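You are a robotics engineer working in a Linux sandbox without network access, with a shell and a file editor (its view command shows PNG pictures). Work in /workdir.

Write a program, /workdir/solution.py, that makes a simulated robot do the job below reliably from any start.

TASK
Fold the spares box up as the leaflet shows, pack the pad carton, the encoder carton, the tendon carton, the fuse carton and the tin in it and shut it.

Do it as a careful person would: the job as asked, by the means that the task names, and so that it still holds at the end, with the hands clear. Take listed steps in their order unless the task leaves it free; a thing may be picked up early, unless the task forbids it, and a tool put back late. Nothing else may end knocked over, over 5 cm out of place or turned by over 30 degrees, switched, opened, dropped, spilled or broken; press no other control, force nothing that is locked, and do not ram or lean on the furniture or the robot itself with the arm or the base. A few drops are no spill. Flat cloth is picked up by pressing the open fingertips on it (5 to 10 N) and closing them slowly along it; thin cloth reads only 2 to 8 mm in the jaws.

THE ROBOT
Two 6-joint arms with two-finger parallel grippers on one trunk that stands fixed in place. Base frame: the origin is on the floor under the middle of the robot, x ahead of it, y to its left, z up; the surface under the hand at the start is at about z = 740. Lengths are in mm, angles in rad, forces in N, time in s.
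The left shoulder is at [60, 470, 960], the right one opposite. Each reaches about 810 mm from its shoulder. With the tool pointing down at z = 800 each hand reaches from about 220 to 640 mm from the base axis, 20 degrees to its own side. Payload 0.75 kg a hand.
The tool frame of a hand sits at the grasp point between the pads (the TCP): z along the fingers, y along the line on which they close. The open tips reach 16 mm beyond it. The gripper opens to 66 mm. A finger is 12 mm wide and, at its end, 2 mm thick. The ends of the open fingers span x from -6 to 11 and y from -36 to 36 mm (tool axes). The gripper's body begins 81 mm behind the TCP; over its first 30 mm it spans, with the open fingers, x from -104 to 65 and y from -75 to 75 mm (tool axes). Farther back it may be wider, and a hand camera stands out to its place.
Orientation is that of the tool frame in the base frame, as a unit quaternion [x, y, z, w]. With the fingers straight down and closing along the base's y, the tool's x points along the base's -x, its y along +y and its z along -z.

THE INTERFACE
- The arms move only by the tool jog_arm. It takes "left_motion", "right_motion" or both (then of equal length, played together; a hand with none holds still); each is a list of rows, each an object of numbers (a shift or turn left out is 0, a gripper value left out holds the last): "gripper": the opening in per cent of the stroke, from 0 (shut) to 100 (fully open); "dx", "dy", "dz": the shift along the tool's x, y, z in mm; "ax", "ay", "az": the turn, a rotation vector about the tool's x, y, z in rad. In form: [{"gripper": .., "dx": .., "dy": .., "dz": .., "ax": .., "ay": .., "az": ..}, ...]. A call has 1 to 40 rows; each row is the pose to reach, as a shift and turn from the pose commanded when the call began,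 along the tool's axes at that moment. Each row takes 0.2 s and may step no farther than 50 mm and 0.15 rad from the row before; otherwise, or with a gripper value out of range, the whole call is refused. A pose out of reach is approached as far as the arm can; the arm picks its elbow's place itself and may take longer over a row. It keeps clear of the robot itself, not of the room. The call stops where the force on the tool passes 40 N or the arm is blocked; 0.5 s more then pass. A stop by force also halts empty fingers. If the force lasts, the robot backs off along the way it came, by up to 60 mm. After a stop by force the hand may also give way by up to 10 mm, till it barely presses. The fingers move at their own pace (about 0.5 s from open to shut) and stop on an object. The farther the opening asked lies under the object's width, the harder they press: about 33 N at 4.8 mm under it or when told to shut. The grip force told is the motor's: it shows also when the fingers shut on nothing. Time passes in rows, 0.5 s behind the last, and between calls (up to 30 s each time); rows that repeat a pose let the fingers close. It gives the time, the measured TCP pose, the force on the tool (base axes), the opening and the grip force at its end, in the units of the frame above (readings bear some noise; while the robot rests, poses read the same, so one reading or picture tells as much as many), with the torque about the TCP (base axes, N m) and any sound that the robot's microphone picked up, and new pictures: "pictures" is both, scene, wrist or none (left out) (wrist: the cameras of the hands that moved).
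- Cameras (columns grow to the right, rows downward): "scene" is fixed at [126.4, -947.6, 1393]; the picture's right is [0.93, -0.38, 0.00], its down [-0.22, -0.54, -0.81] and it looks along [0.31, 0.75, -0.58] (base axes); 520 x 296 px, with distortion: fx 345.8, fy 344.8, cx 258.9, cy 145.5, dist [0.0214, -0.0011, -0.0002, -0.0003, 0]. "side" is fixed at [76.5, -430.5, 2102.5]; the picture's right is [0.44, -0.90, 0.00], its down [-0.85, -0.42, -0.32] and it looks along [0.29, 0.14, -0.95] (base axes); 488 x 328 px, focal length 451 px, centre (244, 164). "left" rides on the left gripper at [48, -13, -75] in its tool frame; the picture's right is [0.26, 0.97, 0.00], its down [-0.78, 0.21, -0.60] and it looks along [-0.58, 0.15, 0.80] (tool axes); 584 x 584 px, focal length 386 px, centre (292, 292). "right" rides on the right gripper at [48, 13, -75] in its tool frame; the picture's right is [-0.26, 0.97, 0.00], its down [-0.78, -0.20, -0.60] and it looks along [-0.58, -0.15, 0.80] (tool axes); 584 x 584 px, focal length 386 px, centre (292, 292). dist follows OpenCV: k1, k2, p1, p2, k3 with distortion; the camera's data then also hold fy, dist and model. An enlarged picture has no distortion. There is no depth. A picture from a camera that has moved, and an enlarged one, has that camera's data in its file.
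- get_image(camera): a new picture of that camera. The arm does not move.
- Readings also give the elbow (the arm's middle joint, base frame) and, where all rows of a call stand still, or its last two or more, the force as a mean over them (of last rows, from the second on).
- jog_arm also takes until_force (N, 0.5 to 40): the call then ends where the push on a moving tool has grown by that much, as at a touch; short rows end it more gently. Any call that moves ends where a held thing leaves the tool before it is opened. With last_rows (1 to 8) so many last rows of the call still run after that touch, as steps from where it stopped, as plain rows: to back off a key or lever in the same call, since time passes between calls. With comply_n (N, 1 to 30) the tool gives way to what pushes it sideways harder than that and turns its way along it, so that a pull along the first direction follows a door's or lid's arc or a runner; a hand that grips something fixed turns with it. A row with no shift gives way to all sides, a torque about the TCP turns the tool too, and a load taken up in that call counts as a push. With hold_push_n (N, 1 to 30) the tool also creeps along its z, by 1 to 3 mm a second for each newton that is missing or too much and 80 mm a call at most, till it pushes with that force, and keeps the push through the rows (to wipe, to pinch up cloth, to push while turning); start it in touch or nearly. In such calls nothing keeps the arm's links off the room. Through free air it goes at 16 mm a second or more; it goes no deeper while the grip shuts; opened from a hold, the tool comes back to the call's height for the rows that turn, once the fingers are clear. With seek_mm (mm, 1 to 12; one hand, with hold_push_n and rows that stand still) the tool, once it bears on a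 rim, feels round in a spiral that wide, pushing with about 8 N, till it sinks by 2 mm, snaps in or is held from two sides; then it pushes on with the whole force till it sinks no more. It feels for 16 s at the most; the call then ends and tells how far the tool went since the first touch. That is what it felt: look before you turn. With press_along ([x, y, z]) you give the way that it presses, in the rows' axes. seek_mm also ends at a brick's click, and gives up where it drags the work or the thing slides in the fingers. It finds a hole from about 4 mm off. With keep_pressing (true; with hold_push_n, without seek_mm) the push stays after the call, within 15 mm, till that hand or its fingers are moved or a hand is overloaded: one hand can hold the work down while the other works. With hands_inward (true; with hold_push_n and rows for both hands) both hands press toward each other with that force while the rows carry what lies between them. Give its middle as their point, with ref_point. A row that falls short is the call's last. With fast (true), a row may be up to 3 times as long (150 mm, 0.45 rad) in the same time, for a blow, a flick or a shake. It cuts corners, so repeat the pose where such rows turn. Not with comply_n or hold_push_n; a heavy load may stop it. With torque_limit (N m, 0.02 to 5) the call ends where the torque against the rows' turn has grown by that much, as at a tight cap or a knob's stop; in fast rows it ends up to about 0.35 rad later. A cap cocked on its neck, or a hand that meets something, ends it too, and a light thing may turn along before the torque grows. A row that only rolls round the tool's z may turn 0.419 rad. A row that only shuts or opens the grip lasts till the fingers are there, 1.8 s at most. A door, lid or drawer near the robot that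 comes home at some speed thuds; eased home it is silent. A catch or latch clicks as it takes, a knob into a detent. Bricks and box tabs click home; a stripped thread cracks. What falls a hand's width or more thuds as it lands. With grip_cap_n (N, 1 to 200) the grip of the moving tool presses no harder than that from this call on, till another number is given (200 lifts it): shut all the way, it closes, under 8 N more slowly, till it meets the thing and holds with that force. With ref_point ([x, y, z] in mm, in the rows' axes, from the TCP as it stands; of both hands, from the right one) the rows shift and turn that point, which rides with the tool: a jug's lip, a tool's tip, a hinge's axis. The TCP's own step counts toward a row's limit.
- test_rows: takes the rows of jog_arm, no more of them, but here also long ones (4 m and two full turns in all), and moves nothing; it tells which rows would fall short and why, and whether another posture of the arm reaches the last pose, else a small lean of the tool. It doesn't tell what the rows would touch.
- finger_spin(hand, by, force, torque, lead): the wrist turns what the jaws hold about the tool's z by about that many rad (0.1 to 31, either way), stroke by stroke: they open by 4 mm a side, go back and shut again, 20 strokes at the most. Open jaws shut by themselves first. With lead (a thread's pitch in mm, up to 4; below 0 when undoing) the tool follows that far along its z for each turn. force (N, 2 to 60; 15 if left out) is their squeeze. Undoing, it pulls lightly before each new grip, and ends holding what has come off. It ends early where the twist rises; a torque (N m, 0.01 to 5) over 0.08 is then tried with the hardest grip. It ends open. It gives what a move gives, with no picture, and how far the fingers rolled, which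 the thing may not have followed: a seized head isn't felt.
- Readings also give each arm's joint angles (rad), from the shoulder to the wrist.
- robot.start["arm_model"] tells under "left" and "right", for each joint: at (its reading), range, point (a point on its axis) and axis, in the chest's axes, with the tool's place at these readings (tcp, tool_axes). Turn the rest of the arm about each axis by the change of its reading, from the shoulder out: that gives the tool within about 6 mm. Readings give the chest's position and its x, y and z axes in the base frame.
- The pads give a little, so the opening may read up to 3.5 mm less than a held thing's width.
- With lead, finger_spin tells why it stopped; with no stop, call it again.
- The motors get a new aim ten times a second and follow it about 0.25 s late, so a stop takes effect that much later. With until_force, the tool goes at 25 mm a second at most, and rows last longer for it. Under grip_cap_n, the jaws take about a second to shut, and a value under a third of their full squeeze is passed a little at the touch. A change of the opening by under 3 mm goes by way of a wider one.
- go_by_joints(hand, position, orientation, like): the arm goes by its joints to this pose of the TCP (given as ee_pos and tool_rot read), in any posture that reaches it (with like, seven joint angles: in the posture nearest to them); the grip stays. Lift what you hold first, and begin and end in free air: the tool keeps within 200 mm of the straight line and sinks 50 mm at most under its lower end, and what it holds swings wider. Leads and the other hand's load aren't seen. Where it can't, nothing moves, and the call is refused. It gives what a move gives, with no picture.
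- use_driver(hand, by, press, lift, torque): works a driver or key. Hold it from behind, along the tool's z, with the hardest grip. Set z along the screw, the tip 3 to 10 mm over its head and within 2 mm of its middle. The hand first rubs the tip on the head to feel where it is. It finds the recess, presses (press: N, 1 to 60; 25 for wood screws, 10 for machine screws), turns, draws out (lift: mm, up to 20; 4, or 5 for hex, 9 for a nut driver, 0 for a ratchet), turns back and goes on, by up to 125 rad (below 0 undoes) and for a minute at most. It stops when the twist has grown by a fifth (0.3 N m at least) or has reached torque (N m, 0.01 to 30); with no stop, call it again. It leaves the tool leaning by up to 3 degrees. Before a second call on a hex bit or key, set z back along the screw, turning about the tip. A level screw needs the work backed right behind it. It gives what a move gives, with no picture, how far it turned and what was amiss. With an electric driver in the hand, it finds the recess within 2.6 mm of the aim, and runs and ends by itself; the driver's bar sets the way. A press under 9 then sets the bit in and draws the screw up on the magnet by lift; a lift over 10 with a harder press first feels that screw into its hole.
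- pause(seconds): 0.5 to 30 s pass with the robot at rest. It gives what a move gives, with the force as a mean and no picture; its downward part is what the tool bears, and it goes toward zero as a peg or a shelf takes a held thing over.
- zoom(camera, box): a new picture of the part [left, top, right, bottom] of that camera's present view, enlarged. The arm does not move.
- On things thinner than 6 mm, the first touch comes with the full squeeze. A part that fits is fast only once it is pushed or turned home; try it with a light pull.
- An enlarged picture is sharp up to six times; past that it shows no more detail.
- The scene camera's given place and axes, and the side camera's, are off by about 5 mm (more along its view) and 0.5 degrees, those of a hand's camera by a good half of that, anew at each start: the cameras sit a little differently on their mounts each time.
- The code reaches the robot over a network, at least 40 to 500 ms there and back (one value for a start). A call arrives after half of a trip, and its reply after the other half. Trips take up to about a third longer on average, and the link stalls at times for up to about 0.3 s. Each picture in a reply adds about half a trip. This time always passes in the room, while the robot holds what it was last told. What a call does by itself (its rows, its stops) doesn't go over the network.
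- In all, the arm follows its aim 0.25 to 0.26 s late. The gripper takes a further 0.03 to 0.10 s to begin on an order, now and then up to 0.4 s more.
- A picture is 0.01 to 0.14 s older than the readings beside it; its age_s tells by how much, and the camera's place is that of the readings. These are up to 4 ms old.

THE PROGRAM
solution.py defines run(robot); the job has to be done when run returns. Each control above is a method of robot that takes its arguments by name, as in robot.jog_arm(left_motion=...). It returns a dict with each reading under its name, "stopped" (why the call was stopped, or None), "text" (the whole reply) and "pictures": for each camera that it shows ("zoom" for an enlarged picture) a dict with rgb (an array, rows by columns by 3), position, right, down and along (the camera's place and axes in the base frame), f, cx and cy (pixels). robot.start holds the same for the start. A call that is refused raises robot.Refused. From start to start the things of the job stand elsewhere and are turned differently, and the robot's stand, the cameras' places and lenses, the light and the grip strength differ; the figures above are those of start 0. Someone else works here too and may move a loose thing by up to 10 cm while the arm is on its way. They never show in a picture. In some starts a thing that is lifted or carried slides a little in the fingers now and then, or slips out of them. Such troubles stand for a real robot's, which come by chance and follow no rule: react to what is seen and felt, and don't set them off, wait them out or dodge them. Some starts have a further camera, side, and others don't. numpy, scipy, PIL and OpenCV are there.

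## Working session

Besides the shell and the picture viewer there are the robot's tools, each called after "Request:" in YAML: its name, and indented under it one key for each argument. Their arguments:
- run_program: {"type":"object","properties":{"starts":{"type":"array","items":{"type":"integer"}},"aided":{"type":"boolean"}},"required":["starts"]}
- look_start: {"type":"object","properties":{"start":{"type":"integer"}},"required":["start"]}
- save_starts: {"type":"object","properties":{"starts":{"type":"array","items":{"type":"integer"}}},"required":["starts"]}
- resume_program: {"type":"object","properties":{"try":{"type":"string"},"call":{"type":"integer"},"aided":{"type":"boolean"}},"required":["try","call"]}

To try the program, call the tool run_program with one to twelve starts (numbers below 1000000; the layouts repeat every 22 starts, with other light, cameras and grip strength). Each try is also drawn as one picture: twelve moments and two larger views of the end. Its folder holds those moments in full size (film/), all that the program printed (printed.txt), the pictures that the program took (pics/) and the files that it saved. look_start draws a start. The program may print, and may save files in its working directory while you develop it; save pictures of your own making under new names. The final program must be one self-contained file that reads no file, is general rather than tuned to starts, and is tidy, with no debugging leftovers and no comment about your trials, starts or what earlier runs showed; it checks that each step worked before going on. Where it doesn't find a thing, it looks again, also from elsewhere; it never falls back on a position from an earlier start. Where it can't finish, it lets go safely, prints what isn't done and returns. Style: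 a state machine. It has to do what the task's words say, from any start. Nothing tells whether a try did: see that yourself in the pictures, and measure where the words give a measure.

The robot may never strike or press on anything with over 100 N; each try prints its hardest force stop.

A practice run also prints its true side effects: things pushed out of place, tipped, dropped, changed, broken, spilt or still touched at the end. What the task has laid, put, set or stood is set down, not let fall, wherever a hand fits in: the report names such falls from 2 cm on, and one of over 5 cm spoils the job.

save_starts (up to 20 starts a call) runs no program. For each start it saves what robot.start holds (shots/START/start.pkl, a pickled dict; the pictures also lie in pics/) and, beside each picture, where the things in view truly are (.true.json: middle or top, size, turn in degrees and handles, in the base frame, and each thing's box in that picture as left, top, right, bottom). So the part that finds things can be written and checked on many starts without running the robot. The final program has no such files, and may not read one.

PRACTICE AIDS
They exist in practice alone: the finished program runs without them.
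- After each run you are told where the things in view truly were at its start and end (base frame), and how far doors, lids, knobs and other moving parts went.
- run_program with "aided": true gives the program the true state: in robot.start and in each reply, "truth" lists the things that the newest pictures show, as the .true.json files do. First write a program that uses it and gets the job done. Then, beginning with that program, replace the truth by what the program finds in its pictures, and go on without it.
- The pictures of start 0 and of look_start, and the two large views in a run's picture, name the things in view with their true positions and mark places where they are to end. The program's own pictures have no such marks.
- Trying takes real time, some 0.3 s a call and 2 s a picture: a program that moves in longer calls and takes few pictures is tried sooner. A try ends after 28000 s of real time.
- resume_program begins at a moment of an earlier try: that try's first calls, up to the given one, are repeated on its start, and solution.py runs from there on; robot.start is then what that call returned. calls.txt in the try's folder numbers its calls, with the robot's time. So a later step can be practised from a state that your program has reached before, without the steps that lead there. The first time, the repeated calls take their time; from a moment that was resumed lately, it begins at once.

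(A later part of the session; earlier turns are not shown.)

```bash
cd /workdir && wc -l src/* && cat src/g_moves.py
```

```text
   101 src/a_geom.py
   320 src/b_arm.py
    98 src/c_box.py
   354 src/d_vision.py
   111 src/e_table.py
   213 src/f_rig.py
   567 src/g_moves.py
   223 src/h_carry.py
   292 src/i_job.py
   116 src/z_dev.py
  2395 total
# ---------------------------------------------------------------- working the card

ROLLS = (0.0, np.pi)
HINGE = vec(-85.5, 52.3)        # (y, z) of the lid's crease when the back wall stands


class Stance:
    """How a hand stands across a crease of the blank: where along it, and which way round.

    Places are (y, z) in the crease's frame: outward from the crease, and up from the table.
    """

    def __init__(self, tracker, crease, arm, station, roll):
        self.tracker, self.crease, self.arm, self.station, self.roll = tracker, crease, arm, station, roll

    @property
    def frame(self):
        return self.tracker.box @ crease_frame(self.crease, self.station)

    def point(self, y, z):
        return carry(self.frame, (0, y, z))

    def way(self, y, z):
        return self.frame[:3, :3] @ (0, y, z)

    def pose(self, y, z, lean=0.0, offset=0.0):
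        """The hand leaning inward by `lean`, its middle `offset` outward of (y, z) along the jaws' line."""
        hand = hand_pose((0, y, z), vec(0, sind(lean), -cosd(lean)), Y)
        return self.frame @ shifted(hand, hand[:3, 1] * offset) @ turn(Z, self.roll)

    def holding(self, reach, **angles):
        """The hand shut on the panel, its tips `reach` from the crease, when the creases are at these angles."""
        _, point, way, _ = PANELS[self.crease]
        hand = hand_pose(point + way * reach + np.abs(HINGES[self.crease]) * self.station, -way, -Z)
        return folded(angles, self.tracker.box)[self.crease] @ hand @ turn(Z, self.roll)


def on_panel(name, reach, below=0.0, **angles):
    """(y, z) in the box frame of a point on the outer face of a panel on the box's middle line."""
    _, point, way, _ = PANELS[name]
    return carry(folded(angles)[name], point + way * reach - Z * (CARD / 2 + below))[1:]


def direction(degrees):
    return vec(cosd(degrees), sind(degrees))


def slope(way):
    return np.degrees(np.arctan2(way[1], way[0]))


class Folding(Rig):
    """The moves that fold the blank. Each tells the tracker what it should have brought about."""

    def __init__(self, robot):
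        super().__init__(robot)
        self.elusive = set(WINGS + ["flap"])        # panels to be tipped up once more before the jaws take them

    def easiest(self, plans):
        """Of (choice, arm, poses, extra cost), the choice whose poses come most easily and with most room."""
        obstacles = {arm: self.obstacles(arm, planning=True) for arm in (self.left, self.right)}
        best, least = None, np.inf
        for choice, arm, poses, cost in plans:
            cost += arm.strain(poses)
            if cost < least:
                cost += cramp(min(gap(hand, BODY, obstacles[arm]) for hand in poses))
                best, least = (choice, cost) if cost < least else (best, least)
        if best is None:
            raise OutOfReach("no hand can reach the work")
        return best

    def stances(self, crease, arms=None):
        """The ways to stand across a crease, each with the cost of being off its middle."""
        middle, offs = {"side": (0, (18, 36, 52, 66)), "wing": (-235, (10, 20))}.get(crease[0], (0, ()))
        for arm in arms or (self.right, self.left):
            for off, roll in itertools.product([0] + [off * sign for off in offs for sign in (1, -1)], ROLLS):
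                yield Stance(self.tracker, crease, arm, middle + off, roll), (off / 25) ** 2

    def stance(self, crease, plan, arms=None):
        """The stance in which the poses plan(stance) come most easily."""
        stance = self.easiest((each, each.arm, plan(each), cost) for each, cost in self.stances(crease, arms))
        self.make_way(stance.arm)
        return stance

    def expect(self, crease, top, spread=6.0):
        """A crease that is held at an angle for some seconds springs back to a good half of it."""
        self.tracker.expect(crease, max(self.angle(crease), 0.57 * top), spread)

    # ---- holding the blank down

    def leaning(self, point, toward, lean, roll):
        """A hand at a point of the box frame, its body leaning `toward`, its jaws' line across that."""
        along = -Z * cosd(lean) - toward * sind(lean)
        return self.tracker.box @ hand_pose(vec(*point), along, np.cross(along, toward)) @ turn(Z, roll)

    def hold(self, arm, y, lean, force):
        """Pins the blank to the table with shut fingers, on its middle line."""
        def at(lift, roll):
            return self.leaning((0, y, CARD + 5 * sind(lean) + lift), Y * np.sign(y), lean, roll)

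        roll = self.easiest((roll, arm, [at(85, roll), at(0, roll)], 0) for roll in ROLLS)
        self.make_way(arm)
        self.fly(arm, at(85, roll), 0)
        self.move(arm, [at(10, roll)], speed=90)
        self.settle(arm, 2.5)
        arm.busy = True
        self.follow(arm, [(at(lift, roll), 0, -Z * force * share)
                          for lift, share in ((6, 0), (3, 0), (1, 0), (0, 0.3), (0, 0.7), (0, 1))])

    def unhold(self, arm):
        if arm.busy:
            here = arm.pose
            self.follow(arm, [(shifted(here, Z * lift), arm.opening, -Z * force) for lift, force in ((0, 3), (1, 0), (4, 0))])
            self.lift(arm, 80)
            arm.busy = False

    # ---- raising a panel

    def tip_up(self, creases, arms=None):
        """Pinches a nearly flat panel between a finger on its parent and one on the table, and tilts the hand.

        Of several panels that are alike, it takes the handiest.
        """
        width, angle = breadth(creases[0]), max(self.angle(creases[0]), 0)
        first, cap = (-3.2, 11) if angle < 4 else (0, 9)
        inset = min(20, 62 - width * cosd(angle) - 0.087 * width * sind(angle))
        span = min(STROKE, inset + width * cosd(angle) + 0.087 * width * sind(angle) + 4)
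        stance, top = self.easiest(
            ((s, top), s.arm, [s.pose(20, 78), s.pose(22, 2, first), s.pose(-inset, 4, top, 28)], cost + (44 - top) / 2)
            for crease in creases for s, cost in self.stances(crease, arms) for top in range(44, 19, -3))
        arm, crease = stance.arm, stance.crease
        self.make_way(arm)

        def pinned(tilt, opening, lift=0.0, push=0.0, pull=0.0, told=None):
            hand = stance.pose(-inset, CARD + lift + 2 * max(0, sind(tilt)), tilt, opening / 2)
            return hand, opening if told is None else told, stance.way(-pull, -push), stance.point(-inset, CARD)

        self.approach(arm, lambda: pinned(0, span, 75)[0], span)
        self.tracker.expect(crease, angle + 18, 12)
        if angle > 25:
            self.elusive.discard(crease)
        self.move(arm, [pinned(first, span, 10)[0]])
        self.settle(arm)
        self.follow(arm, [pinned(first, span, lift, push) for lift, push in ((6, 0), (3, 0), (1.5, 0), (0.5, 3), (0.5, 6))])
        force = np.clip(6 + 29 - arm.force, 8, 14)
        self.follow(arm, [pinned(first, span - less, 0.5, force, told=span - 9) for less in (2, 4, 4)], grip_cap_n=cap)
        force = np.clip(force + 31 - arm.force, 8, 14)
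        inset = arm.width / 2 - (np.linalg.inv(stance.frame) @ arm.pose)[1, 3]
        edges = (inset, 0) + width * direction(np.arange(150.0)).T
        height = max(0, width * sind(angle) - 2)
        spans = np.sqrt(np.maximum((edges ** 2).sum(axis=1) - height ** 2, 1))
        tilts = np.r_[first + np.cumsum([0.5, 0.5, 0.7, 1, 1.5, 2]), np.arange(first + 9, top, 3), [top] * 12]
        openings = np.interp(np.r_[0, tilts], slope(edges.T) - slope((spans, height)), spans)
        openings = openings[1:] - openings[0] + arm.width
        told = min(openings[-1], np.sqrt(width ** 2 - height ** 2)) - 6
        steps = [pinned(tilt, opening, 0, force, 2.5, told) for tilt, opening in zip(tilts, openings)]
        self.follow(arm, steps[:8])
        self.follow(arm, steps[8:], grip_cap_n=7)
        held, wide = arm.width, min(STROKE, arm.width + (8 if angle < 20 else 25))
        self.follow(arm, [pinned(top, held, 0, force / 3, told=held + 4), pinned(top, held, 1, force / 6, told=held + 4),
                          pinned(top, held + 4, 3, 0), pinned(top, wide, 8, 0), pinned(0.8 * top, wide, 20, 0)])
        self.move(arm, [pinned(top / 2, STROKE, 55)[0], pinned(0, STROKE, 75)[0]], STROKE, grip_cap_n=200)
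        self.tracker.loosen(5)
        return arm

    def clamp(self, stance):
        """Shuts the jaws on a partly raised panel, which stands up in them; gives the tips' reach from the crease."""
        arm, width = stance.arm, breadth(stance.crease)

        def beside(z):
            return stance.pose(max(width * cosd(self.angle(stance.crease)), 0) + 7, z, 0, -STROKE / 2)

        self.approach(arm, lambda: beside(80), STROKE)
        start = min(self.angle(stance.crease), 85)
        depth = min(width * sind(start) - 2, 30 if start < 85 else 22)
        self.tracker.expect(stance.crease, max(start, 45), 20)
        self.move(arm, [beside(width * sind(start) - depth + 12)])
        self.settle(arm, 2.5)
        self.move(arm, [beside(width * sind(start) - depth + 2)], speed=30)
        steps = []
        for angle in np.r_[start, start, np.arange(start + 2, 50, 4), [a for a in (55, 62, 70, 80) if a > start], 90, 90, 90]:
            opening = max((depth * cosd(angle) + CARD) / sind(angle) - 0.087 * depth * (angle < 80), CARD)
            hand = stance.pose(width * cosd(angle) + CARD / 2, width * sind(angle) - depth + CARD, 0, -opening / 2)
            steps.append((hand, opening if angle < 80 else 0))
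        self.elusive.add(stance.crease)
        self.follow(arm, steps, grip_cap_n=200)
        self.check_card(arm)
        self.elusive.discard(stance.crease)
        return width - depth

    def check_card(self, arm):
        if arm.width > 5:
            self.grip(arm, 0)
        if not 0.7 < arm.width < 5.5:
            raise Trouble(f"the {arm.name} hand has not got the card")

    def let_go(self, arm, opening=55):
        self.grip(arm, opening)
        self.lift(arm, 62)
        self.tracker.loosen(8)

    def stand(self, crease, most):
        """Takes a partly raised panel in the jaws and folds it over, to `most` degrees if the arm can."""
        def arc(stance, angles, reach=breadth(crease) - 16):
            return [stance.pose(reach * cosd(a), CARD / 2 + reach * sind(a), a - 90) for a in angles]

        stance, top = self.easiest(((s, top), s.arm, [s.pose(25, 80), s.pose(25, 4)] + arc(s, (90, top)), cost + (most - top) / 4)
                                   for s, cost in self.stances(crease) for top in range(most, 99, -10))
        self.make_way(stance.arm)
        reach = self.clamp(stance)
        self.move(stance.arm, arc(stance, np.linspace(90, top, 8), reach), spin=0.35, free=False)
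        self.call("pause", seconds=3)
        self.move(stance.arm, arc(stance, np.linspace(top, 85, 8), reach), spin=0.5, free=False)
        self.let_go(stance.arm)
        self.tracker.expect(crease, 0.57 * top, 6)
        return stance.arm

    def overfold(self, crease, top):
        """Pins the parent with one finger and pushes the raised panel far over with the other."""
        width, start, reach, force = breadth(crease), self.angle(crease), 23, 6
        inset = min(width - 5, 60 - width * cosd(start))

        def tilt_for(angle):
            return slope((inset, -2) + reach * direction(angle) + CARD / 2 * direction(angle - 90))

        def opening_for(angle, tilt):
            along, jaws, up = direction(angle), direction(tilt), direction(tilt + 90)
            root = (inset, -CARD / 2 - 2 * sind(tilt)) + CARD / 2 * direction(angle - 90)
            edge = root + width * along
            touch = root + along * (np.clip(-(root @ up) / (along @ up), 0, width) if along @ up > 0.05 else width)
            return max(edge @ jaws - 0.087 * max(0, edge @ up), touch @ jaws)

        def pinned(tilt, opening, lift=0.0, push=force, bear=0.0):
            hand = stance.pose(-inset, CARD + lift + 2 * sind(tilt), tilt, opening / 2)
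            return hand, opening, -Z * (push + bear), stance.point(opening * cosd(tilt) * bear / (force + bear) - inset, CARD)

        first = max([0] + [tilt for tilt in np.arange(0, tilt_for(100)) if opening_for(start, tilt) < 60])
        angles = np.linspace(start, top, 14)
        tilts = [first + (tilt_for(angle) - first) * min(1, i / 9) for i, angle in enumerate(angles)]
        stance = self.stance(crease, lambda s: [s.pose(-inset, 82, first, 33)] + [s.pose(-inset, 3, t, 20) for t in tilts[::3]])
        arm = stance.arm
        self.approach(arm, lambda: pinned(first, STROKE, 80)[0], STROKE)
        self.expect(crease, top)
        self.move(arm, [pinned(first, STROKE, 55)[0], pinned(first, STROKE, 10)[0]], speed=70)
        self.settle(arm, 2.5)
        landing = [pinned(first, STROKE, lift, force * share) for lift, share in ((6, 0), (3, 0), (1, 0), (0, 0.5), (0, 1))]
        there = [pinned(tilt, opening_for(a, tilt), bear=max(0, -5 * cosd(a))) for a, tilt in zip(angles, tilts)]
        back = [pinned(tilt, opening_for(a, tilt) + 1, 0, np.interp(a, (start, top), (0, force)))
                for a, tilt in zip(angles[::-2], tilts[::-2])]
        self.follow(arm, landing + [pinned(first, 62.5)] + there + there[-1:] * 15)
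        self.follow(arm, back + landing[2::-1])
        self.move(arm, [pinned(first, STROKE, 80)[0]])
        self.tracker.loosen(10)
        return arm

    def slide(self, place):
        """Draws the blank toward a place, by one of its raised sides."""
        def drawn(hand, share):
            return blend(hand, on_table(place) @ np.linalg.inv(self.tracker.box) @ hand, share)

        stance, share = self.easiest(
            ((s, share), s.arm, [s.pose(20, 80)] + [drawn(s.pose(0, 22), k * share) for k in (0, 0.5, 1)], cost + 12 * (1 - share))
            for side in SIDES if self.angle(side) > 40 for s, cost in self.stances(side) for share in (1, 0.6, 0.3))
        arm, angle = stance.arm, self.angle(stance.crease)
        self.make_way(arm)
        self.clamp(stance)
        hand = arm.aimed
        box = drawn(hand, share) @ np.linalg.inv(hand) @ self.tracker.box
        self.tracker.loosen(apart(box, self.tracker.box)[0] / 2)
        self.move(arm, [drawn(hand, share)], speed=70, spin=0.25, free=False)
        self.settle(arm, 3)
        self.tracker.reset(Tracker.PLACE, (*box[:2, 3], np.arctan2(box[1, 0], box[0, 0])), (8, 8, 0.05))
        self.let_go(arm)
        self.tracker.expect(stance.crease, max(angle, 50), 4)
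        return arm

    # ---- the ears and the front wall

    def fold_ear(self, arm, ear):
        """Takes an ear from above and turns it far in, round its upright crease."""
        _, side, end = ear
        top, start = 150, max(self.angle(ear), 0)

        def at(angle, z, out, pitch, roll):
            hand = hand_pose(((81.4 + out) * side, 127.2 * end, z), vec(0, end * sind(pitch), -cosd(pitch)), X)
< truncated lines 298-320 >
...da s: [s.pose(50, 78, -lean), s.pose(40, 2, -lean), s.holding(34, inner=80),
                                                 s.holding(34, front=45, inner=40), s.holding(34, front=86, inner=5)], [arm])

        def depth():
            return min(24, (width * sind(self.angle("inner")) + 0.25) / cosd(lean))

        def opening_for(angle):
            return deep * np.tan(np.radians(90 - lean - angle)) + CARD * sind(lean + angle)

        def under(angle, opening, out=0.0, lift=0.0):
            tip = (out, lift + CARD / 2) + width * direction(angle) - deep * direction(90 - lean) + CARD / 2 * direction(-lean)
            return stance.pose(*tip, -lean, -opening / 2)

        start, deep = min(self.angle("inner"), 60), depth()
        self.approach(arm, lambda: under(start, 40, 14, 75), 50)
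        start, deep = min(self.angle("inner"), 60), depth()
        wide, out = min(STROKE, opening_for(start) + 20), deep * sind(lean) + 6
        self.tracker.expect("inner", 33, 15)
        self.move(arm, [under(start, wide, out, 14)], wide)
        self.settle(arm, 2.5)
        self.move(arm, [under(start, wide, out, 3), under(start, wide, 2, 2)], speed=30)
        openings = np.linspace(wide, opening_for(start), 4)[1:]
        self.follow(arm, [(under(start, opening, 0, -0.5), opening) for opening in openings]
                    + [(under(start, openings[-1], 0, -0.5), 0)] * 2, grip_cap_n=10)
        self.follow(arm, [(under(a, opening_for(a)), 0) for a in np.r_[np.linspace(start, 90 - lean, 10)[1:], [90 - lean] * 3]],
                    grip_cap_n=200)
        self.check_card(arm)
        self.tracker.expect("front", 40, 12)
        self.move(arm, [stance.holding(width - deep, inner=a) for a in (72, 80)], spin=0.4, free=False)
        self.move(arm, [stance.holding(width - deep, front=86 * k, inner=80 - 75 * k)
                        for k in (0.05, 0.1, 0.2, 0.3, 0.45, 0.6, 0.8, 1)], speed=30, spin=0.3, free=False)
        self.call("pause", seconds=2)
        self.grip(arm, 40)
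        self.move(arm, [shifted(arm.aimed, stance.way(35, 35))])
        self.tracker.loosen(4)

    def roll_front(self):
        """Rolls the inner wall over and down between the left jaws; the right hand presses its tabs home."""
        arm, most = self.left, 46

        def straddle(stance, front, curl):
            rim = np.interp(front + curl, [225, 270], [8, 75])
            reach = np.interp(curl, [50, 100], [32, 37])
            inner = on_panel("inner", reach, front=front, rim=rim, inner=curl - rim) - (86.6, 0)
            outer = vec(CARD / 2 + 23 * cosd(front) / sind(max(front, 10)), 24)
            lean = np.clip(-slope(outer - inner), 0, most)
            opening = min(STROKE, (outer - inner) @ direction(-lean) if lean < most else (inner - outer)[1] / sind(most))
            return stance.pose(*inner, -lean, opening / 2), opening

        def squeeze(stance, z, opening, pitch, lean=0.0):
            aside = turn(stance.way(1, 0), np.radians(pitch), stance.point(0, z))
            return aside @ stance.pose(CARD / 2, z, -lean, -opening / 2)

        def now():
            return self.angle("front"), self.angle("rim") + self.angle("inner")

        def outside(stance, distance):
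            hand = straddle(stance, now()[0] - 14, now()[1] - 10)[0]
            return shifted(hand, (Z - hand[:3, 2]) * distance)

        stances = [Stance(self.tracker, "front", arm, station, 0) for station in (20, 12, 4)]
        stance, pitch = self.easiest(((s, pitch), arm, [outside(s, 28), straddle(s, 86, 130)[0], squeeze(s, 9, 10, pitch)],
                                      (20 - s.station) / 4 + (20 - pitch) / 2) for s in stances for pitch in (20, 16, 12))
        self.approach(arm, lambda: outside(stance, 28), STROKE)
        front, curl = now()
        self.move(arm, [outside(stance, 0)], speed=70)
        for crease, angle, spread in (("front", 60, 20), ("rim", 25, 20), ("inner", 65, 25)):
            self.tracker.expect(crease, angle, spread)
        curl = np.clip(curl, 42, 100)
        self.follow(arm, [straddle(stance, angle, curl) for angle in np.linspace(front - 8, 80, 9)])
        over = [straddle(stance, np.interp(c, [40, 70, 115, 130], [80, 83, 84, 87]), c)
                for c in np.r_[np.arange(curl + 4, 110, 6), np.arange(110, 131, 4)]]
        force = self.steer(arm, over, 7, stance.way(-0.8, -1.2), 0.3)
        arm.busy = True
        self.unhold(self.right)
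        self.rest(self.right)
        self.steer(arm, [straddle(stance, 89, c) for c in np.linspace(134, 150, 4)], 6, force * (0.3, 0.3, 1), 0.3)
        self.follow(arm, [(squeeze(stance, z, opening, pitch * share), opening, -Z * 2) for z, opening, share in (
            (20, 29, 0.15), (17, 26, 0.3), (14, 24, 0.5), (12, 22, 0.7), (11, 18, 0.85), (10, 14, 1))])
        self.follow(arm, [(squeeze(stance, 9, 10, pitch), 7, -Z)] * 5, grip_cap_n=20)
        locked = self.press_rim()
        self.follow(arm, [(shifted(squeeze(stance, 14 + 8 * k, 16 + 50 * k, pitch * (1 - k), 8 * k), stance.way(2 + 28 * k, 0)),
                           16 + 50 * k) for k in (0, 0.2, 0.4, 0.6, 0.8, 1, 1)], grip_cap_n=200)
        self.move(arm, [shifted(arm.aimed, stance.way(*way)) for way in ((3, 25), (10, 90))], speed=80)
        arm.busy = False
        self.tracker.loosen(8)
        if locked:
            self.tracker.lock(TRAY)
        else:
            for crease, angle, spread in (("front", 52, 6), ("rim", 36, 4), ("inner", 73, 6)):
                self.tracker.expect(crease, angle, spread)

    def press_rim(self):
        """Presses on the front wall's top while the left jaws hold it lightly; tells whether both tabs clicked."""
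        arm, clicks = self.right, self.clicks

        def at(y, z, x, lean, roll):
            return self.leaning((x - max(z - 72, 0) / 2, y, z), -X, lean, roll)

        way = self.easiest((way, arm, [at(81, z, *way) for z in (107, 54, 30)], (25 - way[1]) / 8 + abs(way[0] + 55) / 20)
                           for way in itertools.product((-66, -55, -45, -35), (25, 21, 17, 13), (-np.pi / 2, np.pi / 2)))
        self.fly(arm, at(81, 107, *way), 0)
        for y, squeeze in ((81, 4), (78, 6), (84, 3), (80, 9)):
            self.grip(self.left, 12)
            self.grip(self.left, 7, grip_cap_n=squeeze)
            self.move(arm, [at(y, 68, *way)], speed=60)
            self.settle(arm)
            self.follow(arm, [(at(y, z, *way), 0) for z in (62, 59, 57)])
            for force in (6, 11, 15):
                if self.clicks < clicks + 2 and arm.pose[2, 3] > TABLE + 49:
                    self.follow(arm, [(at(y, 54, *way), 0, -Z * force)] * 4)
            self.follow(arm, [(at(y, z, *way), 0) for z in (56, 60, 66)])
            if self.clicks >= clicks + 2:
                break
        self.move(arm, [at(81, 110, *way)])
        self.rest(arm)
        return self.clicks >= clicks + 2

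    # ---- the lid

    def elevation(self):
        """The angle at which the lid's far crease stands over the table, seen from the back wall's foot."""
        y, z = on_panel("lid", breadth("lid"), -CARD / 2, back=self.angle("back"), lid=self.angle("lid"))
        return slope((-86.7 - y, z - CARD / 2))

    def raise_back(self):
        """Creases the back wall by swinging the lid up on its flap; it sags again when let go."""
        left, right = self.left, self.right
        wall = self.stance("front", lambda s: [s.pose(-3.4, 90), s.pose(-3.4, 33)], [left])
        self.approach(left, lambda: wall.pose(-3.4, 90), 36)
        self.move(left, [wall.pose(-3.4, 35)])
        self.grip(left, 0)
        left.busy = True
        low, bend = self.elevation(), np.clip(self.angle("flap") + 5, 60, 75)
        up = [(back, bend - 0.3 * back) for back in np.linspace(low, 70, 8)]
        flap = self.stance("flap", lambda s: [s.holding(22, back=b, flap=f) for b, f in up[::3] + up[-1:]], [right])

        def before(distance):
            return flap.holding(22 + distance, back=low, flap=bend)

        self.approach(right, lambda: before(55), 30)
        self.tracker.expect("back", 22, 10)
        self.move(right, [before(0)], speed=70)
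        self.grip(right, 0)
        self.check_card(right)
        self.move(right, [flap.holding(22, back=b, flap=f) for b, f in up], speed=70, free=False)
        self.call("pause", seconds=2)
        self.move(right, [flap.holding(22, back=b, flap=f) for b, f in ((55, 52), (40, 58), (26, 60))], speed=70, free=False)
        self.grip(right, 50)
        self.move(right, [flap.holding(75, back=26, flap=60)])
        self.let_go(left, 36)
        left.busy = False
        self.tracker.expect("lid", 2, 3)
        self.tracker.expect("flap", 60, 4)

    @staticmethod
    def upper_finger(stance, point, lean, opening=STROKE):
        """The hand behind the box, its upper finger at a point (y, z) of the box frame."""
        return stance.pose(-86.7 - point[0], point[1], -lean, opening / 2), opening

    def on_lid(self, stance, lid, back=90, reach=55, off=0.0):
        """The hand with one finger on the lid and the other behind the back wall."""
        lean = np.interp(back + lid - 90, [30, 57, 85], [50, 41, 14])
        return self.upper_finger(stance, on_panel("lid", reach, off, back=back, lid=lid), lean)[0]

    def lift_lid(self):
        """Brings the lid up and well over with the right hand, while the left keeps the box from sliding away."""
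        left, right = self.left, self.right
        wall = self.stance("front", lambda s: [s.pose(25, 80, -40), s.pose(4, 40, -40)], [left])
        self.approach(left, lambda: wall.pose(25, 80, -40), 0)
        self.move(left, [wall.pose(15, 42, -40), wall.pose(4, 40, -40)], speed=50)
        left.busy = True

        def under(stance, back, below=0.0):
            lean = np.interp(back, [15, 40], [42, 50])
            end = on_panel("lid", breadth("lid"), back=back)
            point = end + 20 * direction(lean - 90) - (11 + below) * direction(lean)
            return self.upper_finger(stance, point, lean, np.interp(back, [35, 70], [0, STROKE]))

        start, back, lid = self.elevation(), self.angle("back"), self.angle("lid")
        shovel = np.linspace(start, 86, 24) if start < 55 else []
        stance = self.stance("back", lambda s: [under(s, angle)[0] for angle in shovel[::8]]
                             + [self.on_lid(s, angle) for angle in (0, 57, 85)], [right])
        if len(shovel):
            self.approach(right, lambda: shifted(under(stance, self.elevation(), 12)[0], stance.way(35, 50)), 0)
            self.move(right, [under(stance, self.elevation(), 12)[0]])
            path = [self.on_lid(stance, 0, 88, 120, 4), self.on_lid(stance, 0, 90, 53, 2)]
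            lid = 0
        else:
            self.approach(right, lambda: self.on_lid(stance, lid, back, 75, 30), STROKE)
            path = [self.on_lid(stance, lid, back, 55, 6), self.on_lid(stance, lid - 10, 88)]
        self.tracker.expect("back", 50, 25)
        self.tracker.expect("lid", 30, 20)
        right.busy = True
        if len(shovel):
            self.follow(right, [under(stance, angle) for angle in shovel])
        self.move(right, path, speed=60, free=False)
        self.move(right, [self.on_lid(stance, angle) for angle in np.linspace(min(lid, 50), 57, 8)], speed=30, free=False)
        self.move(left, [wall.pose(45, 60, -40), wall.pose(55, 150, -40)])
        left.busy = False
        self.tracker.expect("back", 90, 1.5)
        self.tracker.expect("lid", 54, 5)
        self.tracker.expect("flap", min(self.angle("flap"), 66), 4)
        self.tracker.loosen(6)

    def tuck_flap(self):
        """Pushes the flap in with the left fingers, shut, while the right hand brings the lid down."""
        left, right, lean, reach = self.left, self.right, -42, 24

        def touching(stance, lid, flap, off=0.0):
            y, z = on_panel("flap", reach, off + 1.5, back=90, lid=lid, flap=flap)
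            return stance.pose(y - 86.6, z, lean)

        def pushing(lid, flap, force):
            point = on_panel("flap", reach, back=90, lid=lid, flap=flap)
            return touching(stance, lid, flap), 0, stance.way(*unit(HINGE - point)) * force

        def now():
            return self.angle("back") + self.angle("lid") - 90, self.angle("flap")

        hinge = min((each for each, _ in self.stances("back", [right])), key=lambda s: apart(self.on_lid(s, 57), right.pose)[1])
        stance = self.stance("front", lambda s: [touching(s, 54, 60, 35), touching(s, 62, 116), touching(s, 80, 116)], [left])
        if now()[0] > 66:
            self.move(right, [self.on_lid(hinge, angle) for angle in (75, 66, 57)], speed=30, spin=0.3, free=False)
            for crease, angle, spread in (("back", 88, 2), ("lid", 59, 5), ("flap", 60, 6)):
                self.tracker.expect(crease, angle, spread)
            self.inspect(left)
        self.approach(left, lambda: touching(stance, *now(), 35), 0)
        lid, flap = now()
        self.move(left, [touching(stance, lid, flap, 10)], speed=60)
        self.settle(left)
        self.tracker.expect("back", 70, 20)
        self.tracker.expect("lid", 65, 25)
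        self.move(left, [touching(stance, lid, flap), touching(stance, lid + 5, flap + 3)], speed=25, free=False)
        self.follow(left, [pushing(lid + 6, a, np.interp(a, [flap, 110], [0.5, 3.5])) for a in np.linspace(flap + 6, 116, 14)])
        force = -Z * 2
        for angle in np.arange(78, lid + 7, -2.9)[::-1]:
            self.follow(left, [pushing(angle - less, 116, np.interp(angle, [62, 76], [3.5, 2.5])) for less in (1.4, 0)])
            force = self.steer(right, [(self.on_lid(hinge, angle), STROKE)] * 2, 8, force)
        self.steer(right, [(self.on_lid(hinge, angle), STROKE) for angle in (80, 81, 82, 82)], 8, force)
        self.move(left, [shifted(left.pose, stance.way(25, 14))], speed=25, free=False)
        self.move(left, [stance.pose(35, 130, lean)])
        self.tracker.loosen(5)
        for crease, angle, spread in (("back", 89, 2), ("lid", 83, 4), ("flap", 95, 22)):
            self.tracker.expect(crease, angle, spread)

    def press_lid(self):
        """Presses the lid's front down, and takes both hands off."""
        left, right = self.left, self.right
        stance = self.stance("front", lambda s: [s.pose(-37, 115, -10), s.pose(-37, 53, -10)], [left])
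        self.fly(left, stance.pose(-37, 115, -10), 0)
        self.move(left, [stance.pose(-37, 58, -10)], speed=40, free=False)
        self.follow(left, [(stance.pose(-37, 53.5, -10), 0, -Z * force) for force in (0, 1) + (2.5,) * 16])
        left.busy = True
        if right.busy:
            self.move(right, [shifted(right.pose, stance.way(-0.6 * d, d)) for d in (8, 40, 95)])
            right.busy = False
        self.unhold(left)
        for crease, angle, spread in (("back", 89.5, 3), ("lid", 92, 6), ("flap", 89, 3)):
            self.tracker.expect(crease, angle, spread)
```

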